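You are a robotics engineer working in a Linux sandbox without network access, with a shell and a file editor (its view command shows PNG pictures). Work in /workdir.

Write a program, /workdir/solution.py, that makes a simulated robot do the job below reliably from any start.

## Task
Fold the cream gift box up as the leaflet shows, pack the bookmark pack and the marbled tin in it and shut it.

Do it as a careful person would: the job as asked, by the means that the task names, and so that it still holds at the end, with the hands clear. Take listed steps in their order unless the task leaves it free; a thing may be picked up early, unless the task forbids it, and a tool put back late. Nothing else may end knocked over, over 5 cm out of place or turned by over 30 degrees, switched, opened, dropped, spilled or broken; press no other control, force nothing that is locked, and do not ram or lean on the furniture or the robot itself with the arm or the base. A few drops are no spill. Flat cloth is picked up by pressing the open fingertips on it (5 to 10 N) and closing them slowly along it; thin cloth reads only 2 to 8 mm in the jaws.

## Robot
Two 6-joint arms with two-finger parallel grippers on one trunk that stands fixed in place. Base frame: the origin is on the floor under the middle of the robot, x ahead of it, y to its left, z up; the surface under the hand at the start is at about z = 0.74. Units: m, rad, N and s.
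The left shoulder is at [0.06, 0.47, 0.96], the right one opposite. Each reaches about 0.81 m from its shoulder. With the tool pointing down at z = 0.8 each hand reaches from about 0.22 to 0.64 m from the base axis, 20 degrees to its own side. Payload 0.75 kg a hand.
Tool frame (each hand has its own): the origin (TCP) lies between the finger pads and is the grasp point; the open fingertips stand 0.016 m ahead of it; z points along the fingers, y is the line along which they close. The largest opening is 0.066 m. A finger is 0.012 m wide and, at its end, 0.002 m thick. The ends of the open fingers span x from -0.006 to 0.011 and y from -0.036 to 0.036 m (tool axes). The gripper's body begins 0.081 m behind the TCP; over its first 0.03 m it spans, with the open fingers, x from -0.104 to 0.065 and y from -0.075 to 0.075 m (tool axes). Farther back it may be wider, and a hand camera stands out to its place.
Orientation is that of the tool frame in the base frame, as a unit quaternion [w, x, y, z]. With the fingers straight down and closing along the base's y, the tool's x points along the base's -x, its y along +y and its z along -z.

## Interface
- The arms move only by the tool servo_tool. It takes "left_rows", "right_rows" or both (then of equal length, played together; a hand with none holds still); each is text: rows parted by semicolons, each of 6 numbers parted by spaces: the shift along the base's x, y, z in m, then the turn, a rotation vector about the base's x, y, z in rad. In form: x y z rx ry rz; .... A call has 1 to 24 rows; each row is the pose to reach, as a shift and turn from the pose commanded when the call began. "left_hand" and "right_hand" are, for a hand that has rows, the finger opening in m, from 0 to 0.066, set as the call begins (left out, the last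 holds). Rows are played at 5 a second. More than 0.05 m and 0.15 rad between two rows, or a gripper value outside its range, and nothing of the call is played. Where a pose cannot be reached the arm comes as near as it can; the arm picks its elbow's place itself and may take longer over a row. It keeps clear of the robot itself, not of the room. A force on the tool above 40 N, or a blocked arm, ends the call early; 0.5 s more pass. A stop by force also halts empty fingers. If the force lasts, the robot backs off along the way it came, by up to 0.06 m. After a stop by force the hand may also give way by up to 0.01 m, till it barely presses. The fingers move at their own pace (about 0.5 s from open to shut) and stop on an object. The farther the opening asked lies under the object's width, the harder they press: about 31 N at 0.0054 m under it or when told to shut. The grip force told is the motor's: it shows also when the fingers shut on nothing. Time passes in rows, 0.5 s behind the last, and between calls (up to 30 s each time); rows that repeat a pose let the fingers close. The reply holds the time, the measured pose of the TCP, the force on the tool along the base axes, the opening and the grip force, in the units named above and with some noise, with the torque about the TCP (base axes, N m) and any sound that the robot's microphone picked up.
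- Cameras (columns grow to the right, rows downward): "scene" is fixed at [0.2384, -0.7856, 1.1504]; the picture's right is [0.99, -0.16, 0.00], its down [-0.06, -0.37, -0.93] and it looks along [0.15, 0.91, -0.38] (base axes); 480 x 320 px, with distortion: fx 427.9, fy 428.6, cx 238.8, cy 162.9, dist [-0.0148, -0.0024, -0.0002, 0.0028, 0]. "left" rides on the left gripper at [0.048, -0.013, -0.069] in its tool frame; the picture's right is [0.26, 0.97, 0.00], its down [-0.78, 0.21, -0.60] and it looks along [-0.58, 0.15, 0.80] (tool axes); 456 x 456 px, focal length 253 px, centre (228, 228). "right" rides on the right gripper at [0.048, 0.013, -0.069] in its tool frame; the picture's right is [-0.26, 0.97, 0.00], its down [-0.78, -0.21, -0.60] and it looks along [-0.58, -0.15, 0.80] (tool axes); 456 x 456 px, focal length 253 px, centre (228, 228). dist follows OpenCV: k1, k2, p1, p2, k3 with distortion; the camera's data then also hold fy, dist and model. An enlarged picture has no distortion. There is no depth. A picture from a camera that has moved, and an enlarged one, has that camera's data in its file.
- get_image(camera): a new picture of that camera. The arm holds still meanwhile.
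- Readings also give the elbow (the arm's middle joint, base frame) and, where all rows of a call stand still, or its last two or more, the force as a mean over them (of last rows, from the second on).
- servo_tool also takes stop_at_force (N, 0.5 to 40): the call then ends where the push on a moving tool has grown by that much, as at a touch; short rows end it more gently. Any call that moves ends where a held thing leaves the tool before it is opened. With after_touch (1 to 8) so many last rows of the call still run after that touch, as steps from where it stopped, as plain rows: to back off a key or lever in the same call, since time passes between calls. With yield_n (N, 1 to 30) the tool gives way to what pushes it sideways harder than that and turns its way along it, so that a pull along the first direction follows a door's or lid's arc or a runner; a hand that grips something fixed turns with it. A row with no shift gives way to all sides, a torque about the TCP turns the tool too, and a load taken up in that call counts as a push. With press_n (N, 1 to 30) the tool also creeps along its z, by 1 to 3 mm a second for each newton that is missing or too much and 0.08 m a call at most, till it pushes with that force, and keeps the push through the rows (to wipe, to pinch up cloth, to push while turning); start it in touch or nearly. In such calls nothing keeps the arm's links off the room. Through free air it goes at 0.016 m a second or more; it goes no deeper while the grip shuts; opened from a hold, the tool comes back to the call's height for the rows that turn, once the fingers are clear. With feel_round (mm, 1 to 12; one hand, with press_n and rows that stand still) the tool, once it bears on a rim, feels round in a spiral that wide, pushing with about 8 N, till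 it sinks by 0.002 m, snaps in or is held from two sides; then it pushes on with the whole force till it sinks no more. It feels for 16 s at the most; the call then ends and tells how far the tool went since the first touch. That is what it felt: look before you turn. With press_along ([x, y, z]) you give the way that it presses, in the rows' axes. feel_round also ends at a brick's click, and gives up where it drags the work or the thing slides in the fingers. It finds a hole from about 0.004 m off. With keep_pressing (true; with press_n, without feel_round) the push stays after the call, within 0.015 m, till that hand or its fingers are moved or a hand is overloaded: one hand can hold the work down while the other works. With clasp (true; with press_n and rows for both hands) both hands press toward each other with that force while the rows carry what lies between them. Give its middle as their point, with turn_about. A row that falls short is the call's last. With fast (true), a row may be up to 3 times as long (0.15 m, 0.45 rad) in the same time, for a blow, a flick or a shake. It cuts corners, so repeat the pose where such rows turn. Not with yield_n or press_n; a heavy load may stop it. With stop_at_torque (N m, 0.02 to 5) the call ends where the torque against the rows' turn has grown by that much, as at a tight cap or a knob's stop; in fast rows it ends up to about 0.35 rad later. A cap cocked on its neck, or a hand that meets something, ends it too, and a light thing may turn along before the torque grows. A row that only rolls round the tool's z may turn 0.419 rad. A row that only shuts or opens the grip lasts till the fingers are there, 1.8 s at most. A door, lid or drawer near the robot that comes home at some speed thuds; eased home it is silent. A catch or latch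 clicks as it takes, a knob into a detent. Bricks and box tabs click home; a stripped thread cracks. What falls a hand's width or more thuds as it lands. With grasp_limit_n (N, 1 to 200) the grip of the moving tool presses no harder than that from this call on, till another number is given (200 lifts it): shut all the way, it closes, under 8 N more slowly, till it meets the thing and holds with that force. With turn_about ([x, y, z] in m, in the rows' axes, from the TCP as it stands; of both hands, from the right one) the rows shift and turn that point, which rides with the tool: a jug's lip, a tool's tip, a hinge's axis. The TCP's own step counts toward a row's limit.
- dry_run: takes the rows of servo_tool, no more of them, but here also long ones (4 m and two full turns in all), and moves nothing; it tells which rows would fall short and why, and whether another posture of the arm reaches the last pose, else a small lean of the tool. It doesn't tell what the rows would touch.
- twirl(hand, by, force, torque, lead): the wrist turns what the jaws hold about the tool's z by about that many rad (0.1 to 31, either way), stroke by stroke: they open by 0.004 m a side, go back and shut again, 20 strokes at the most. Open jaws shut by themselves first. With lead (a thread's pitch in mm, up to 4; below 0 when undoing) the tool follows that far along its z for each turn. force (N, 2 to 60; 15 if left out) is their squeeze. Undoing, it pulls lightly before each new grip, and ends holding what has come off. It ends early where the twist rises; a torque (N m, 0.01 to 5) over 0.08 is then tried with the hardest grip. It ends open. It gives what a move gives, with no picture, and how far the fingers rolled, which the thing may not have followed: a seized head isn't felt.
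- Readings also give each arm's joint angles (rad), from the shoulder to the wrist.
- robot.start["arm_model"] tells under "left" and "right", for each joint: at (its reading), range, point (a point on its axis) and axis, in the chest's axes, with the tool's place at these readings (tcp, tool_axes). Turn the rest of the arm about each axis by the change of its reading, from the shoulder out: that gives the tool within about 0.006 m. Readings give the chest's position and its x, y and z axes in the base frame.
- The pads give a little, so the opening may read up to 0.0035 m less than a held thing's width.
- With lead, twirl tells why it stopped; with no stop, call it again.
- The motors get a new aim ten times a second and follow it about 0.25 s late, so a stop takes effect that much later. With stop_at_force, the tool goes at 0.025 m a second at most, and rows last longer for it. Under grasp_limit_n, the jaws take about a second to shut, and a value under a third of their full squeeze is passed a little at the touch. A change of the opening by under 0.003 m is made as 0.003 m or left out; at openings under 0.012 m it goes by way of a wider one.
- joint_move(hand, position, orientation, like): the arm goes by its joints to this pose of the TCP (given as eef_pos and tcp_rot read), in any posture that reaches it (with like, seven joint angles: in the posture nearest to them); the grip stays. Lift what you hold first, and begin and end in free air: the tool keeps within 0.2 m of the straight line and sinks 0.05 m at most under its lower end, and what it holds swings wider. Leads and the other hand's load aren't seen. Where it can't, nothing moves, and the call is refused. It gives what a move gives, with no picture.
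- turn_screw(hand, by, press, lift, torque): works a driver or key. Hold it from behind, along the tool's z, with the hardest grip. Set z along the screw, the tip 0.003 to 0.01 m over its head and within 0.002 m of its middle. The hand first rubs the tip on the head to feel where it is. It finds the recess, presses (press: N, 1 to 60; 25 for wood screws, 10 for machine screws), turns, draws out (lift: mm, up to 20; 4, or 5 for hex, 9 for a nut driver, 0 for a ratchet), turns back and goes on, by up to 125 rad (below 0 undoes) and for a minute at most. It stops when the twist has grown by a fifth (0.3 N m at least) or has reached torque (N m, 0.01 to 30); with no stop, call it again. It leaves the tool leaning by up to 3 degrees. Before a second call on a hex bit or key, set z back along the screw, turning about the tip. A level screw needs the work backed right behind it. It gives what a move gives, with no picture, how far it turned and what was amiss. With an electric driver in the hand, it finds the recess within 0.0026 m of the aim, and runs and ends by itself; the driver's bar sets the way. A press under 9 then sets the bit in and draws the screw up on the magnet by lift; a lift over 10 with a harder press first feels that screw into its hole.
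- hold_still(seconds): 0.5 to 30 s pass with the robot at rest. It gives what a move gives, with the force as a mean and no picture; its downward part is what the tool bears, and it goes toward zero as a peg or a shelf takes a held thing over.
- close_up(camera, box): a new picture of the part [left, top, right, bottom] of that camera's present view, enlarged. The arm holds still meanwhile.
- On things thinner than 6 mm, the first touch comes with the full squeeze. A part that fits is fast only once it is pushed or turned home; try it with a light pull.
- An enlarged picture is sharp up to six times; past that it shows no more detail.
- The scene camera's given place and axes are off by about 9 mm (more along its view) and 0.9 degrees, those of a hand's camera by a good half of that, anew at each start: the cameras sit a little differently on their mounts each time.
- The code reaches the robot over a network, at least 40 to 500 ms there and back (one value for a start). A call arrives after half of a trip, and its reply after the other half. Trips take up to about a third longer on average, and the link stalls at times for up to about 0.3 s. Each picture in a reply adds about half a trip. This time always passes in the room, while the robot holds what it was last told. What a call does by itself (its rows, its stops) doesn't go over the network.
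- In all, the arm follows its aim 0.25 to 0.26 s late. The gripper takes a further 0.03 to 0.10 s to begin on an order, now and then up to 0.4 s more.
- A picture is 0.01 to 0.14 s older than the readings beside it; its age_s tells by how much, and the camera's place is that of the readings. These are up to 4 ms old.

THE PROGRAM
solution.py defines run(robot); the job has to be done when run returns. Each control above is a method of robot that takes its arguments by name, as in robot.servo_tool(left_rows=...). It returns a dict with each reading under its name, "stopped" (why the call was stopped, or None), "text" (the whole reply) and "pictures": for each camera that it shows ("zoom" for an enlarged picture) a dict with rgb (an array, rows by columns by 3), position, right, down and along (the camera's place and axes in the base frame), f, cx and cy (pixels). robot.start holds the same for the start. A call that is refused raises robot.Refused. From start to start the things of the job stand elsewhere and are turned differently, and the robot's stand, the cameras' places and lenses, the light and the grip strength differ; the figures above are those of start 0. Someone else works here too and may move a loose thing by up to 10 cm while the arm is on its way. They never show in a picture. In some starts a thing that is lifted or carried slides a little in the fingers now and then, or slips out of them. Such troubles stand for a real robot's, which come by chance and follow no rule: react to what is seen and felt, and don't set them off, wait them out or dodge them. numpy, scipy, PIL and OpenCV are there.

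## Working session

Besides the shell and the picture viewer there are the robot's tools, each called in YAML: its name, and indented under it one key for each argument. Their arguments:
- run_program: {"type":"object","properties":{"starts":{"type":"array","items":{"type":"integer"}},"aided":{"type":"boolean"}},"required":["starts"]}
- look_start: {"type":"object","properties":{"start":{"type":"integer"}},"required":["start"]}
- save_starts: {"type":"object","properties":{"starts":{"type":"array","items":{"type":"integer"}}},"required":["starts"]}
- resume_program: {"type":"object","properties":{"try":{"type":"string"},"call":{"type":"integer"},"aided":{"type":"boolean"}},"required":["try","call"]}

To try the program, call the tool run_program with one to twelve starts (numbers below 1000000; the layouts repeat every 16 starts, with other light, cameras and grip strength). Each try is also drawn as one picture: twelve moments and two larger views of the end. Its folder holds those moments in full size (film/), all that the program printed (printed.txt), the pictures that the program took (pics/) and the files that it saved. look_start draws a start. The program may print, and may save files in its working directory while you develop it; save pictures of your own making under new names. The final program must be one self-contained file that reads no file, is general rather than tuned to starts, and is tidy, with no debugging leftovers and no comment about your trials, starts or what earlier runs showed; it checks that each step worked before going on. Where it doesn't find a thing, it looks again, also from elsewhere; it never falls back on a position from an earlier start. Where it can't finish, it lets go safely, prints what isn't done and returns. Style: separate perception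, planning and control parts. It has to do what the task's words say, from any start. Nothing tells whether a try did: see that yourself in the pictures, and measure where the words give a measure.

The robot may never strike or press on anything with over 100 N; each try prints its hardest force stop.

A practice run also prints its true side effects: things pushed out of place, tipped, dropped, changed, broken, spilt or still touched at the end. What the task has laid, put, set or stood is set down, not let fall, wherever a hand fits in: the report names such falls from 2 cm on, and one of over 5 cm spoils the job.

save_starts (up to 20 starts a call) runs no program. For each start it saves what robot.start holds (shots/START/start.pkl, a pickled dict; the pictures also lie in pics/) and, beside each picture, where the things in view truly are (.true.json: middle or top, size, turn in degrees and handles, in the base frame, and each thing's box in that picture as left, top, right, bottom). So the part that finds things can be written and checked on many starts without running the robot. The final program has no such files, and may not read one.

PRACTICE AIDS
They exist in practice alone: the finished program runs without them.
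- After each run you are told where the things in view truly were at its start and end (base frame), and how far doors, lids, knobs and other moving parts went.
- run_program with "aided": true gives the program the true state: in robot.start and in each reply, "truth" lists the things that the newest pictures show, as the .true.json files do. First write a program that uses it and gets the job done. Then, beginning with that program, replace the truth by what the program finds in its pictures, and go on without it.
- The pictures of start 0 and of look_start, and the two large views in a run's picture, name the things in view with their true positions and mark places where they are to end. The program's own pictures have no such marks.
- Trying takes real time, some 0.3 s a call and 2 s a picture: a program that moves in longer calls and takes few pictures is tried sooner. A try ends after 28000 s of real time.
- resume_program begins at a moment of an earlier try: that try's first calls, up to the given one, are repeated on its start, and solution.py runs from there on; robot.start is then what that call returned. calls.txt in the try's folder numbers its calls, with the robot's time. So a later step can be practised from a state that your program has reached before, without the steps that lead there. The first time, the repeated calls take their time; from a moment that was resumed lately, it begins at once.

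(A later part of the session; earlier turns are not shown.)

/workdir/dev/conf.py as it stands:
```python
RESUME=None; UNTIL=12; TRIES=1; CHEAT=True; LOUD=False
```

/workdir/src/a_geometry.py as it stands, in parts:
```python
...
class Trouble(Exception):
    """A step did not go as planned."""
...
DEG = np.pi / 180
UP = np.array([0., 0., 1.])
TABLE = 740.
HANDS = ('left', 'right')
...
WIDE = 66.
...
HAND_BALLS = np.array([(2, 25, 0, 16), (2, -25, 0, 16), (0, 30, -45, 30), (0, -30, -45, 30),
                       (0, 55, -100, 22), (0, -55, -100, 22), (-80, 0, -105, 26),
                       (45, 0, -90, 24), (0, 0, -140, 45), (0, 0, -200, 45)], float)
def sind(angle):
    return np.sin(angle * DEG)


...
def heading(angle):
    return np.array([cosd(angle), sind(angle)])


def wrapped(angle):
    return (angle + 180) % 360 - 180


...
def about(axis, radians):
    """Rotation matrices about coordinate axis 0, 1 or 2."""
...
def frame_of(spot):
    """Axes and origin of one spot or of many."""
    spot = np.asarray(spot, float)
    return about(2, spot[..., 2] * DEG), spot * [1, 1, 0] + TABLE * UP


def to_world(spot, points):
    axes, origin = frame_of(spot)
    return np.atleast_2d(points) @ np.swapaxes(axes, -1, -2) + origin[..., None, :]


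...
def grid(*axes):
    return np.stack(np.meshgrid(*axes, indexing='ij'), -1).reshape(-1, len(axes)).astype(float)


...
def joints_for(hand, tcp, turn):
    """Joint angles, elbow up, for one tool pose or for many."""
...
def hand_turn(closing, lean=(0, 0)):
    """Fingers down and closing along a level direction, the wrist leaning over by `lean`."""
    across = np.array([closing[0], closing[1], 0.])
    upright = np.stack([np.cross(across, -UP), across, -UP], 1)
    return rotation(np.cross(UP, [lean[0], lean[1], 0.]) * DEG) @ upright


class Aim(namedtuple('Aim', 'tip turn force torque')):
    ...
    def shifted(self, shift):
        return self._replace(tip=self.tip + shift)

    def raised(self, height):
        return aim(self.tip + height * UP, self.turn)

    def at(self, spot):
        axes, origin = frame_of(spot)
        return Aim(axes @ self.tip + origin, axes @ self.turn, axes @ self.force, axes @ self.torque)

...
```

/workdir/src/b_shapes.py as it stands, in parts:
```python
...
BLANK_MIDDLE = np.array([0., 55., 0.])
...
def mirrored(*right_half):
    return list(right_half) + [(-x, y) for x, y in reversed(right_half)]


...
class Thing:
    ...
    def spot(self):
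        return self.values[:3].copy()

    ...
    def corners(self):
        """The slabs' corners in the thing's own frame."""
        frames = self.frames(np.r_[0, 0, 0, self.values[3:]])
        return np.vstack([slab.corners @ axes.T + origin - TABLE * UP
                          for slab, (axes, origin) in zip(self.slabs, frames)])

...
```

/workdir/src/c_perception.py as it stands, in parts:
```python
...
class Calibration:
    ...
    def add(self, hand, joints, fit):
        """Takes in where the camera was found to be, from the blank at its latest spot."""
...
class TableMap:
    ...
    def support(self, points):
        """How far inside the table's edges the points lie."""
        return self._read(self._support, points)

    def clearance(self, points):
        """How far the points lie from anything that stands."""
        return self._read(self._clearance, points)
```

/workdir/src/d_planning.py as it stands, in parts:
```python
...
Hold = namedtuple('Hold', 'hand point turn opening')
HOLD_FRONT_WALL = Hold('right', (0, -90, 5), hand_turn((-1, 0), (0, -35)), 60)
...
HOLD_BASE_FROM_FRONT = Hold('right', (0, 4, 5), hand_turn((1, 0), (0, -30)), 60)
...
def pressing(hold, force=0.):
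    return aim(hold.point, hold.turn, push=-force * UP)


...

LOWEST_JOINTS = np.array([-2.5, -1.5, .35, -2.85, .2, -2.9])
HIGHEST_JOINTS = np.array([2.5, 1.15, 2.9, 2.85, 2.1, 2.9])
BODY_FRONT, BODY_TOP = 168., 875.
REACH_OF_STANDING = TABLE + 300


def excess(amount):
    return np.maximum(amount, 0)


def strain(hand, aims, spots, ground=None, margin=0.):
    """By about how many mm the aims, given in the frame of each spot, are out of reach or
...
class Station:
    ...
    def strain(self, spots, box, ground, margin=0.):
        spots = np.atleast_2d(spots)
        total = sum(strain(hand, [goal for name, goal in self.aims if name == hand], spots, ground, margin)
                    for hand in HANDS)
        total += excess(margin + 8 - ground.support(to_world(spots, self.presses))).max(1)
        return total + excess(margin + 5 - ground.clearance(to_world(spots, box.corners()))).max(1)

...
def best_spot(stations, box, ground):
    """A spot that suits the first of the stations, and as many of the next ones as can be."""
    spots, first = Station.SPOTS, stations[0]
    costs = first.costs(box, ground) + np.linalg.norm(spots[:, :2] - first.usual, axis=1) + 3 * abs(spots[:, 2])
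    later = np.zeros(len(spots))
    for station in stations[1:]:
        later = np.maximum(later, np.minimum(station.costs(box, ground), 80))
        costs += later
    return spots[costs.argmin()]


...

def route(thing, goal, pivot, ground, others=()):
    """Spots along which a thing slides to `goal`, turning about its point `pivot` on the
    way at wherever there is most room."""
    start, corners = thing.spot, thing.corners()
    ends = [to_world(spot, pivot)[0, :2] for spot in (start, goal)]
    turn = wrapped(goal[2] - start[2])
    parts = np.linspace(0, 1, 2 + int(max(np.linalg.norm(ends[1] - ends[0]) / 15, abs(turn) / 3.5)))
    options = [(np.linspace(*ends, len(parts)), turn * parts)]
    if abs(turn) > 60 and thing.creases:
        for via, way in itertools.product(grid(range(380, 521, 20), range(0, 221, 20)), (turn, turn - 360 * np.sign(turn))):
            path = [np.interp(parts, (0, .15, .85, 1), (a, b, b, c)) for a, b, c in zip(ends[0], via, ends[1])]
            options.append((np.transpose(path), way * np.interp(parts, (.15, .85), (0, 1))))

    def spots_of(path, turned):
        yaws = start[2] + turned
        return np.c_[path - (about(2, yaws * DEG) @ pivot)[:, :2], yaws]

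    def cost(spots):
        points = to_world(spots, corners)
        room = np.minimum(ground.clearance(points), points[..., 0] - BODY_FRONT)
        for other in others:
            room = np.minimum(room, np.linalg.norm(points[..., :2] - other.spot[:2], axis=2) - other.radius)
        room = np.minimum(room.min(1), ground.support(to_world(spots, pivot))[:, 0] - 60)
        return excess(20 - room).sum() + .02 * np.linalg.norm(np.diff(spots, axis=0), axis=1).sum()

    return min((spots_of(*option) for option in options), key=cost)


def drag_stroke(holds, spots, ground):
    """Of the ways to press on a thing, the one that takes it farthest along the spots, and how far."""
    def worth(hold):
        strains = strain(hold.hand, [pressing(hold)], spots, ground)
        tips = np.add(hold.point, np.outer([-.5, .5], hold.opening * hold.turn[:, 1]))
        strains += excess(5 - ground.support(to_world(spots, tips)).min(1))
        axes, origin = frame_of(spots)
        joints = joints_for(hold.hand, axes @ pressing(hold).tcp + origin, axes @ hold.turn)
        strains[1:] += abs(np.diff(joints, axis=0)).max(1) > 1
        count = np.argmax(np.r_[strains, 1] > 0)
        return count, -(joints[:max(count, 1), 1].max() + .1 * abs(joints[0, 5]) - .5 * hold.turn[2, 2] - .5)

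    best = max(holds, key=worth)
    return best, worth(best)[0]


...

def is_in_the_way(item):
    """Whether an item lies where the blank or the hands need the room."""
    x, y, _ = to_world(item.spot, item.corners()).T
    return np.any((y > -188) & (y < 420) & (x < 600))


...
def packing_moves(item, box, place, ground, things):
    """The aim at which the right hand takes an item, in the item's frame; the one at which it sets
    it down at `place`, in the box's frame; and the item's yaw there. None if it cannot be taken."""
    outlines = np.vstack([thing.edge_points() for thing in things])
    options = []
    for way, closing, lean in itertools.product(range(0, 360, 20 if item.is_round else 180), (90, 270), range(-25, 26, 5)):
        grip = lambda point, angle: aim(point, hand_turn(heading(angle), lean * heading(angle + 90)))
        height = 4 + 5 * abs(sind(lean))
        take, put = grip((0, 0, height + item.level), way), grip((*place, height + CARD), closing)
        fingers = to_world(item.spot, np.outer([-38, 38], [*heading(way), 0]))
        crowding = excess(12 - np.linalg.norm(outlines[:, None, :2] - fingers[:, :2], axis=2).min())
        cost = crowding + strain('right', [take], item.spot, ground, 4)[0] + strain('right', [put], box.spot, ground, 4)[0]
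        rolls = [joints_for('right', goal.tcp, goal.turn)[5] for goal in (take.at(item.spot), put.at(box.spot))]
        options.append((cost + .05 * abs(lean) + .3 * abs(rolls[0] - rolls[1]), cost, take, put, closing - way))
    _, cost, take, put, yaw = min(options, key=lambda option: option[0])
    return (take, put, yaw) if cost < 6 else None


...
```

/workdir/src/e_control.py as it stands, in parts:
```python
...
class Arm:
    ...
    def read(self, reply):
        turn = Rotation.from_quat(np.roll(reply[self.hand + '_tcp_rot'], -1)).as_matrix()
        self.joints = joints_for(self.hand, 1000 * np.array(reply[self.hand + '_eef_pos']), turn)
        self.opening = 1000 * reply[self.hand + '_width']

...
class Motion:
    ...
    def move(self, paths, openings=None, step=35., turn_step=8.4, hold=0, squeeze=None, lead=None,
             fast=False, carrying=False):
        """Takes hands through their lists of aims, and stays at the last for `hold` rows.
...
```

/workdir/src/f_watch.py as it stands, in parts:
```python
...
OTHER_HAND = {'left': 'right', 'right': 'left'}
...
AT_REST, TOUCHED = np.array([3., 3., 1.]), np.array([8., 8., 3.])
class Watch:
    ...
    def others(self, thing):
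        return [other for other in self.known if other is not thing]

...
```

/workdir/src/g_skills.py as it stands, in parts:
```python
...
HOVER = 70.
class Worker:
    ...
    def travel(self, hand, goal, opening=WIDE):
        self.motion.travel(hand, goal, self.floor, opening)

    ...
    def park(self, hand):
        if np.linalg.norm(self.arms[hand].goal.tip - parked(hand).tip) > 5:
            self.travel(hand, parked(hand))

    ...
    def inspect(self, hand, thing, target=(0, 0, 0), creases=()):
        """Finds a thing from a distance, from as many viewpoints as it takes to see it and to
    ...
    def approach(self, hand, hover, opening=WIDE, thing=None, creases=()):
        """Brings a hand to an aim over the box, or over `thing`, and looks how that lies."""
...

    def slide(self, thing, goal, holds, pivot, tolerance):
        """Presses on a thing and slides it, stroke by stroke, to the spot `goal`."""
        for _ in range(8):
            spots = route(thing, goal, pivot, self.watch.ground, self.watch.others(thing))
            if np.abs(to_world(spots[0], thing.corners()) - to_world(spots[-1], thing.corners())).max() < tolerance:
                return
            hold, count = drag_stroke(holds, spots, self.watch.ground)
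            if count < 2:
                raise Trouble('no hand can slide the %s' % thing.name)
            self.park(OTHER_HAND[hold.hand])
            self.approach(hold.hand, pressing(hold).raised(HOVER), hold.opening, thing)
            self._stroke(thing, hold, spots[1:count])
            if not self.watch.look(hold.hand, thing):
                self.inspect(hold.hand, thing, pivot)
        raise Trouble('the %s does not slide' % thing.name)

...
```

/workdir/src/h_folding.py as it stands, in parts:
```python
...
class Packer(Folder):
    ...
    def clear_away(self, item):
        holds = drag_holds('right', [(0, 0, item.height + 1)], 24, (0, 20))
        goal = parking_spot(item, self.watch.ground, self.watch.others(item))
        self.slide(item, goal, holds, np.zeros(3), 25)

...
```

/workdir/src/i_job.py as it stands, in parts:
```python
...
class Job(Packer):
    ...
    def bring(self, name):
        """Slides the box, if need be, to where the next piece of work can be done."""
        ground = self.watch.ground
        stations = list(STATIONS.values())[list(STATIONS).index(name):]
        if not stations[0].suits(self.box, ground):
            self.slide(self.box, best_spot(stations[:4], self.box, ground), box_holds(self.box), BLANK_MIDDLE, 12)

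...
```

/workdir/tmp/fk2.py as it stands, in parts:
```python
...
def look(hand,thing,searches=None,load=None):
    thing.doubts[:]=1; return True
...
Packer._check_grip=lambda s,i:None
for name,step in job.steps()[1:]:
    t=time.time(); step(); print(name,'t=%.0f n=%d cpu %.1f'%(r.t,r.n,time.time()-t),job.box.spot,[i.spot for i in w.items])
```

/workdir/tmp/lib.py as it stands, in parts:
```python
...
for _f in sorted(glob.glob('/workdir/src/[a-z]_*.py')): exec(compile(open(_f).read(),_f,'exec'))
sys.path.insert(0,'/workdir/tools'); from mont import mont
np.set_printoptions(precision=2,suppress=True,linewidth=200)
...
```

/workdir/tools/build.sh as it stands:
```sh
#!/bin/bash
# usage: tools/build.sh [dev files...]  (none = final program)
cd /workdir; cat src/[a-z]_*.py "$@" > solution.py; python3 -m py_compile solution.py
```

View /workdir/runs/059_start12/film.png

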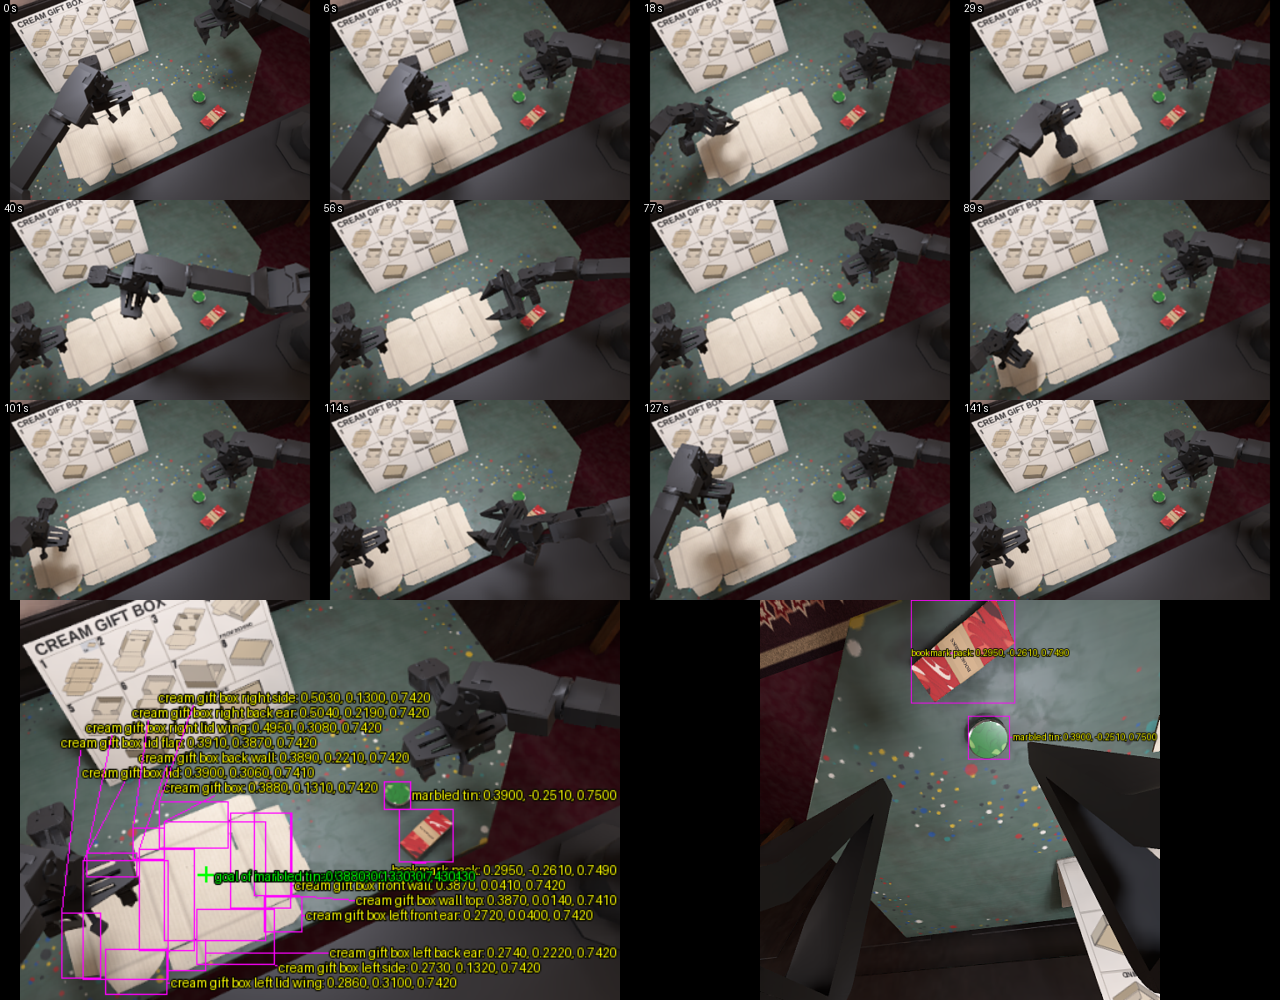

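```bash
cd /workdir; cat > tools/ed.py <<'EOF'
import glob
def path(k): return glob.glob('/workdir/src/%s_*.py'%k)[0] if len(k)==1 else k
def sub(k, old, new, count=1):
    p=path(k); s=open(p).read(); assert old in s, (p, old[:70]); open(p,'w').write(s.replace(old,new,count))
def between(k, a, b, new):
    p=path(k); s=open(p).read(); i=s.index(a); j=s.index(b,i+1) if b else len(s); open(p,'w').write(s[:i]+new+s[j:])
EOF
python3 - <<'EOF'
import sys; sys.path.insert(0,'/workdir/tools')
from ed import *
sub('d',"LOWEST_JOINTS = np.array([-2.5, -1.5, .35,","LOWEST_JOINTS = np.array([-2.5, -.3, .35,")
sub('d',"""+ 3 * abs(spots[:, 2])
""","""+ 3 * abs(spots[:, 2])
    costs += 20 * (abs(wrapped(spots[:, 2] - box.spot[2])) > SLIGHT_TURN)
""")
sub('d',"""REACH_OF_STANDING = TABLE + 300
""","""REACH_OF_STANDING = TABLE + 300
SLIGHT_TURN = 4.
""")
between('d','def drag_stroke(','def is_in_the_way','''def stroke_worth(hold, spots, ground):
    """How many of the spots a hand can follow as it presses on a thing, and how easily."""
    strains = strain(hold.hand, [pressing(hold)], spots, ground)
    tips = np.add(hold.point, np.outer([-.5, .5], hold.opening * hold.turn[:, 1]))
    strains += excess(10 - ground.support(to_world(spots, tips)).min(1))
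    axes, origin = frame_of(spots)
    joints = joints_for(hold.hand, axes @ pressing(hold).tcp + origin, axes @ hold.turn)
    strains[1:] += abs(np.diff(joints, axis=0)).max(1) > 1
    count = np.argmax(np.r_[strains, 1] > 0)
    return count, .5 * hold.turn[2, 2] ** 2 - joints[:max(count, 1), 1].max() - .1 * abs(joints[0, 5])


def one_handed_stroke(holds, spots, ground):
    """The hold that takes a thing farthest along the spots, and how far."""
    best = max(holds, key=lambda hold: stroke_worth(hold, spots, ground))
    return [best], stroke_worth(best, spots, ground)[0]


def two_handed_stroke(holds, spots, ground):
    """A hold for each hand, well apart so that they can turn the thing, and how far they take it."""
    rated = sorted(((stroke_worth(hold, spots, ground), hold) for hold in holds), key=lambda pair: pair[0])
    best_at = {(hold.hand, *hold.point[:2]): (worth, hold) for worth, hold in rated}
    options = [((0, 0), [])]
    for (left_worth, left), (right_worth, right) in itertools.product(best_at.values(), repeat=2):
        balls = [HAND_BALLS[:, :3] @ hold.turn.T + pressing(hold).tcp for hold in (left, right)]
        gaps = np.linalg.norm(balls[0][:, None] - balls[1], axis=2) - HAND_BALLS[:, 3] - HAND_BALLS[:, 3:]
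        if (left.hand, right.hand) == HANDS and gaps.min() > 45:
            apart = (to_world(spots, left.point) - to_world(spots, right.point))[:, 0]
            count = min(left_worth[0], right_worth[0], np.argmax(np.r_[apart[:, 1], 0] < 90))
            options.append(((count, left_worth[1] + right_worth[1] + np.linalg.norm(apart[0]) / 400), [left, right]))
    (count, _), pair = max(options, key=lambda option: option[0])
    return pair, count


def next_stroke(thing, goal, holds, ground, others):
    """The holds and the spots for sliding a thing toward `goal`. The box turns under two hands only."""
    if not thing.creases:
        spots = route(thing, goal, np.zeros(3), ground, others)
        chosen, count = one_handed_stroke(holds, spots, ground)
        return chosen, spots[1:count]
    if abs(wrapped(goal[2] - thing.spot[2])) > SLIGHT_TURN:
        spots = route(thing, goal, BLANK_MIDDLE, ground, others)
        chosen, count = two_handed_stroke(holds, spots, ground)
        if count >= min(len(spots), 6):
            return chosen, spots[1:count]
    shift = to_world(goal, BLANK_MIDDLE)[0] - to_world(thing.spot, BLANK_MIDDLE)[0]
    spots = route(thing, thing.spot + shift, BLANK_MIDDLE, ground, others)
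    chosen, count = one_handed_stroke(holds, spots, ground)
    return chosen, spots[1:count]


def drag_holds(hands, points, opening, leans):
    return [Hold(hand, np.add(point, 3 * sind(lean) * UP), hand_turn(heading(way), lean * heading(way + 90)), opening)
            for hand, point, way, lean in itertools.product(hands, points, range(0, 360, 45), leans)]


def box_holds(box):
    """The ways to press on the box, as far as it is folded, in order to slide it."""
    if max(box.values[3:]) < 5:
        points = mirrored((60, -140), (115, -90), (115, 90), (60, 210)) + [(0, -30), (0, 140)]
        return drag_holds(HANDS, [(x, y, 3) for x, y in points], 16, (-35, -18, 0, 18))
    holds = [HOLD_FRONT_WALL] if box['front'] < 5 else [HOLD_BASE_FROM_FRONT]
    if box['back'] < 5:
        holds += [Hold('left', (0, y, 3.5), hand_turn((1, 0), (0, lean)), 40) for y in (150, 190) for lean in (0, 15)]
    return holds


''')
between('g','    def slide(self',None,'''    def slide(self, thing, goal, holds, tolerance):
        """Presses on a thing and slides it, stroke by stroke, to the spot `goal`."""
        for _ in range(9):
            turn = abs(wrapped(goal[2] - thing.spot[2])) if thing.creases else 0
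            if np.linalg.norm(goal[:2] - thing.spot[:2]) < tolerance and turn <= SLIGHT_TURN:
                return
            chosen, spots = next_stroke(thing, goal, holds, self.watch.ground, self.watch.others(thing))
            if not len(spots):
                raise Trouble('no hand can slide the %s' % thing.name)
            first = chosen[0]
            self.park(OTHER_HAND[first.hand])
            self.approach(first.hand, pressing(first).raised(HOVER), thing=thing)
            for hold in chosen[1:]:
                self.travel(hold.hand, pressing(hold).raised(HOVER).at(thing.spot))
            self._stroke(thing, chosen, spots)
            if not self.watch.look(first.hand, thing):
                self.park(OTHER_HAND[first.hand])
                self.inspect(first.hand, thing)
        raise Trouble('the %s does not slide' % thing.name)

    def _stroke(self, thing, holds, spots, force=5.):
        paths = lambda stages: {hold.hand: [pressing(hold, press).shifted(height * UP).at(spot) for spot, height, press in stages]
                                for hold in holds}
        self.motion.move(paths([(thing.spot, 7, 0), (thing.spot, 0, 0), (thing.spot, 0, force)]),
                         {hold.hand: hold.opening for hold in holds}, step=25)
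        thing.doubts[:3] = TOUCHED
        self.motion.move(paths([(spot, 0, force) for spot in spots]), step=22, turn_step=4, lead=.8)
        self.motion.move(paths([(spots[-1], 0, force)]), hold=1, lead=0)
        thing.values[:3] = spots[-1]
        self.motion.move(paths([(spots[-1], 6, 0), (spots[-1], HOVER + 30, 0)]), {hold.hand: WIDE for hold in holds})


''')
sub('h',"drag_holds('right', [(0, 0, item.height + 1)], 24, (0, 20))","drag_holds(['right'], [(0, 0, item.height + 1)], 24, (-20, 0, 20))")
sub('h',"holds, np.zeros(3), 25)","holds, 25)")
sub('i',"box_holds(self.box), BLANK_MIDDLE, 12)","box_holds(self.box), 10)")
sub('g',"""        self.park(OTHER_HAND[first.hand])
            self.approach""","""        self.park(OTHER_HAND[first.hand])
            self.approach""")
EOF
sed -i 's/^for name,step in job.steps()\[1:\]:/os_=Worker._stroke\ndef st(s,t,h,sp): print("   stroke",t.name,[(x.hand,x.point,x.turn[:,2].round(1)) for x in h],t.spot,sp[-1]); os_(s,t,h,sp)\nWorker._stroke=st\nfor name,step in job.steps()[1:]:/' tmp/fk2.py; sed -i 's/,job.box.spot,\[i.spot for i in w.items\])/,job.box.spot)/' tmp/fk2.py; for k in 0 2 10 15; do python3 tmp/fk2.py $k 2>&1 | grep -E "stroke|lay|Err|Trou|shut"; done
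```

```text
   stroke box [('left', array([-115.,  -90.,    3.]), array([ 0.,  0., -1.])), ('right', array([115.  ,  90.  ,   3.93]), array([ 0. ,  0.3, -1. ]))] [ 369.42  103.73 -175.71] [369.87  17.37 -65.71]
   stroke box [('left', array([-115.  ,   90.  ,    3.93]), array([ 0.2,  0.2, -1. ])), ('right', array([  60.  , -140.  ,    2.07]), array([ 0.3, -0. , -1. ]))] [369.87  17.37 -65.71] [390. 140.   0.]
lay the blank ready t=78 n=39 cpu 1.2 [390. 140.   0.]
   stroke box [('left', (0, 190, 3.5), array([ 0.,  0., -1.]))] [390. 140.   0.] [390.  10.   0.]
shut the box t=500 n=322 cpu 0.1 [390.  10.   0.]
   stroke bookmark pack [('right', array([ 0.  ,  0.  , 20.03]), array([ 0. ,  0.3, -0.9]))] [486.88  27.55 -43.4 ] [ 405. -290.  -90.]
   stroke tin [('right', array([ 0.  ,  0.  , 22.03]), array([ 0.2,  0.2, -0.9]))] [347.22  39.93   0.5 ] [ 510.  -350.     0.5]
   stroke box [('left', array([  0.  , -30.  ,   3.93]), array([ 0.2,  0.2, -1. ]))] [522.56 277.8  -48.28] [348.95 158.4  -48.28]
   stroke box [('left', array([  0.  , 140.  ,   3.93]), array([ 0.3, -0. , -1. ])), ('right', array([  60.  , -140.  ,    3.93]), array([ 0. ,  0.3, -1. ]))] [348.95 158.4  -48.28] [390. 140.  -0.]
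lay the blank ready t=89 n=48 cpu 1.1 [390. 140.  -0.]
   stroke box [('left', (0, 150, 3.5), array([ 0.,  0., -1.]))] [390. 140.  -0.] [390.  10.  -0.]
shut the box t=507 n=330 cpu 0.1 [390.  10.  -0.]
   stroke box [('left', array([ -60.  , -140.  ,    1.28]), array([-0.4, -0.4, -0.8])), ('right', array([-60.  , 210.  ,   3.93]), array([-0.2, -0.2, -1. ]))] [498.22 130.8  163.89] [459.39 238.38 134.25]
   stroke box [('left', array([  0., -30.,   3.]), array([ 0.,  0., -1.])), ('right', array([-115.  ,   90.  ,    1.28]), array([-0. , -0.6, -0.8]))] [459.39 238.38 134.25] [474.31 208.69  99.09]
   stroke box [('left', array([115.  ,  90.  ,   2.07]), array([ 0.3, -0. , -1. ])), ('right', array([-115.  ,   90.  ,    1.28]), array([ 0.6, -0. , -0.8]))] [474.31 208.69  99.09] [475.58 191.96  75.17]
   stroke box [('left', array([115.  ,  90.  ,   3.93]), array([-0. , -0.3, -1. ]))] [475.58 191.96  75.17] [483.17 210.93  75.17]
   stroke box [('left', array([115.  ,  90.  ,   3.93]), array([-0. , -0.3, -1. ]))] [483.17 210.93  75.17] [483.17 210.93  75.17]
   stroke box [('left', array([115.  ,  90.  ,   3.93]), array([-0. , -0.3, -1. ]))] [483.17 210.93  75.17] [483.17 210.93  75.17]
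   stroke box [('left', array([115.  ,  90.  ,   3.93]), array([-0. , -0.3, -1. ]))] [483.17 210.93  75.17] [483.17 210.93  75.17]
   stroke box [('left', array([115.  ,  90.  ,   3.93]), array([-0. , -0.3, -1. ]))] [483.17 210.93  75.17] [483.17 210.93  75.17]
   stroke box [('left', array([115.  ,  90.  ,   3.93]), array([-0. , -0.3, -1. ]))] [483.17 210.93  75.17] [483.17 210.93  75.17]
  File "/workdir/src/i_job.py", line 48, in lay_ready
    raise Trouble('the %s does not slide' % thing.name)
lib.Trouble: the box does not slide
   stroke box [('left', array([-60., 210.,   3.]), array([ 0.,  0., -1.])), ('right', array([  60.  , -140.  ,    3.93]), array([ 0.2,  0.2, -1. ]))] [317.89 -34.41 -25.88] [390. 140.  -0.]
lay the blank ready t=50 n=27 cpu 0.8 [390. 140.  -0.]
   stroke box [('left', (0, 190, 3.5), array([ 0.,  0., -1.]))] [390. 140.  -0.] [390.  10.  -0.]
shut the box t=468 n=309 cpu 0.1 [390.  10.  -0.]
```

```bash
cd /workdir; python3 - <<'EOF'
import sys; sys.path.insert(0,'/workdir/tools')
from ed import *
between('d','def route(','def stroke_worth(','''def route(start, shift, turn, pivot):
    """Spots along which a thing's point `pivot` shifts, and the thing turns about it."""
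    parts = np.linspace(0, 1, 2 + int(max(np.linalg.norm(shift) / 15, abs(turn) / 3.5)))
    yaws = start[2] + turn * parts
    path = to_world(start, pivot)[0, :2] + np.outer(parts, shift)
    return np.c_[path - (about(2, yaws * DEG) @ pivot)[:, :2], yaws]


def crowding(box, spots, ground, others):
    """By how much the box lacks room at the spots, all told."""
    points = to_world(spots, box.corners())
    room = np.minimum(ground.clearance(points), points[..., 0] - BODY_FRONT + 30)
    for other in others:
        room = np.minimum(room, np.linalg.norm(points[..., :2] - other.spot[:2], axis=2) - other.radius)
    return excess(15 - np.minimum(room.min(1), ground.support(to_world(spots, BLANK_MIDDLE))[:, 0] - 90)).sum()


def turning_place(box, turn, ground, others):
    """Where the middle of the blank has room to turn between the two hands, and which way round."""
    middle = to_world(box.spot, BLANK_MIDDLE)[0, :2]

    def cost(option):
        place, way = option
        spots = route(box.spot + np.r_[place - middle, 0], np.zeros(2), way, BLANK_MIDDLE)[::2]
        return crowding(box, spots, ground, others) + .5 * np.linalg.norm(place - [380, 30]) + .3 * abs(way)

    return min(itertools.product(grid(range(340, 481, 20), range(-30, 171, 20)), (turn, turn - 360 * np.sign(turn))), key=cost)


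''')
between('d','def next_stroke(','def drag_holds(','''def next_stroke(thing, goal, holds, ground, others):
    """The holds and the spots for sliding a thing toward `goal`. The box turns under two hands only."""
    pivot = BLANK_MIDDLE if thing.creases else np.zeros(3)
    middle, end = (to_world(spot, pivot)[0, :2] for spot in (thing.spot, goal))
    turn = wrapped(goal[2] - thing.spot[2])
    if thing.creases and abs(turn) > SLIGHT_TURN:
        spots = route(thing.spot, end - middle, turn, pivot)
        chosen, count = two_handed_stroke(holds, spots, ground)
        if count == len(spots) and not crowding(thing, spots[1:], ground, others):
            return chosen, spots[1:]
        end, turn = turning_place(thing, turn, ground, others)
        if np.linalg.norm(end - middle) < 30:
            spots = route(thing.spot, end - middle, turn, pivot)
            chosen, count = two_handed_stroke(holds, spots, ground)
            return chosen, spots[1:count]
    spots = route(thing.spot, end - middle, 0 if thing.creases else turn, pivot)
    chosen, count = one_handed_stroke(holds, spots, ground)
    return chosen, spots[1:count]


''')
sub('d',"np.add(point, 3 * sind(lean) * UP)","np.add(point, 3 * abs(sind(lean)) * UP)")
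sub('d',"""        crowding = excess(12 -""","""        tightness = excess(12 -""")
sub('d',"cost = crowding + strain(","cost = tightness + strain(")
EOF
for k in 0 2 7 10 15 12; do python3 tmp/fk2.py $k 2>&1 | grep -E "stroke box|lay|Err|Trou|shut" | sed 's/array//g; s/  */ /g'; done
```

```text
 stroke box [('left', ([ 60., -140., 3.]), ([ 0., 0., -1.]))] [ 369.42 103.73 -175.71] [ 395.88 84.85 -175.71]
 stroke box [('left', ([-115., -90., 3.]), ([ 0., 0., -1.])), ('right', ([115. , 90. , 3.93]), ([ 0. , 0.3, -1. ]))] [ 395.88 84.85 -175.71] [345.97 19.73 -79.24]
 stroke box [('left', ([-115., 90., 3.]), ([ 0., 0., -1.])), ('right', ([115. , -90. , 3.93]), ([ 0.3, -0. , -1. ]))] [345.97 19.73 -79.24] [400. -25. 0.]
 stroke box [('left', ([-60., 210., 3.]), ([ 0., 0., -1.]))] [400. -25. 0.] [390. 140. 0.]
lay the blank ready t=93 n=52 cpu 2.1 [390. 140. 0.]
 stroke box [('left', (0, 190, 3.5), ([ 0., 0., -1.]))] [390. 140. 0.] [390. 10. 0.]
shut the box t=514 n=335 cpu 0.1 [390. 10. 0.]
 stroke box [('left', ([-115. , 90. , 3.93]), ([ 0.2, 0.2, -1. ]))] [522.56 277.8 -48.28] [338.95 -6.6 -48.28]
 stroke box [('left', ([-60. , 210. , 3.93]), ([ 0.3, -0. , -1. ])), ('right', ([ 60., -140., 3.]), ([ 0., 0., -1.]))] [338.95 -6.6 -48.28] [380. -25. -0.]
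 stroke box [('left', ([ 0. , 140. , 3.93]), ([ 0.2, -0.2, -1. ]))] [380. -25. -0.] [390. 140. -0.]
lay the blank ready t=102 n=56 cpu 1.6 [390. 140. -0.]
 stroke box [('left', (0, 150, 3.5), ([ 0., 0., -1.]))] [390. 140. -0.] [390. 10. -0.]
shut the box t=521 n=338 cpu 0.1 [390. 10. -0.]
 stroke box [('left', ([-115., 90., 3.]), ([ 0., 0., -1.]))] [521.59 283.04 -22.91] [358.59 -20.66 -22.91]
 stroke box [('left', ([ 60. , 210. , 3.93]), ([ 0.3, -0. , -1. ])), ('right', ([ 60. , -140. , 3.93]), ([ 0.2, 0.2, -1. ]))] [358.59 -20.66 -22.91] [390. 140. -0.]
lay the blank ready t=91 n=48 cpu 1.2 [390. 140. -0.]
 stroke box [('left', (0, 150, 3.5), ([ 0., 0., -1.]))] [390. 140. -0.] [390. 10. -0.]
shut the box t=509 n=330 cpu 0.1 [390. 10. -0.]
 stroke box [('left', ([115. , -90. , 3.93]), ([-0.3, 0. , -1. ]))] [498.22 130.8 163.89] [475.26 82.84 163.89]
 stroke box [('left', ([115. , -90. , 4.72]), ([-0. , -0.6, -0.8])), ('right', ([-115. , 90. , 4.72]), ([-0.4, -0.4, -0.8]))] [475.26 82.84 163.89] [513.53 17.36 76.72]
 stroke box [('left', ([ 0., 140., 3.]), ([ 0., 0., -1.])), ('right', ([-115. , -90. , 3.93]), ([ 0.2, -0.2, -1. ]))] [513.53 17.36 76.72] [448.5 -24.59 6.97]
 stroke box [('left', ([-60. , 210. , 3.93]), ([ 0.2, -0.2, -1. ])), ('right', ([ -60. , -140. , 3.93]), ([ 0.2, 0.2, -1. ]))] [448.5 -24.59 6.97] [440. -25. -0.]
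 stroke box [('left', ([-60., 210., 3.]), ([ 0., 0., -1.]))] [440. -25. -0.] [430. 170. -0.]
lay the blank ready t=108 n=62 cpu 2.5 [430. 170. -0.]
 stroke box [('left', (0, 190, 3.5), ([ 0., 0., -1.]))] [430. 170. -0.] [390. 10. -0.]
 stroke box [('left', (0, 190, 3.5), ([ 0., 0., -1.]))] [390. 10. -0.] [420. -10. -0.]
shut the box t=537 n=350 cpu 0.1 [420. -10. -0.]
 stroke box [('left', ([-60., 210., 3.]), ([ 0., 0., -1.])), ('right', ([ 60. , -140. , 4.72]), ([ 0. , 0.6, -0.8]))] [317.89 -34.41 -25.88] [390. 140. -0.]
lay the blank ready t=50 n=27 cpu 0.7 [390. 140. -0.]
 stroke box [('left', (0, 190, 3.5), ([ 0., 0., -1.]))] [390. 140. -0.] [390. 10. -0.]
shut the box t=468 n=309 cpu 0.1 [390. 10. -0.]
 stroke box [('left', ([-60., 210., 3.]), ([ 0., 0., -1.]))] [386.47 29.63 2.03] [391.95 140.03 2.03]
lay the blank ready t=47 n=25 cpu 0.7 [391.95 140.03 2.03]
 stroke box [('left', (0, 190, 3.5), ([ 0., 0., -1.]))] [391.95 140.03 2.03] [391.95 10.03 2.03]
shut the box t=467 n=307 cpu 0.1 [391.95 10.03 2.03]
```

```bash
cd /workdir; tools/build.sh dev/h1.py
```

```text
(no output)
```

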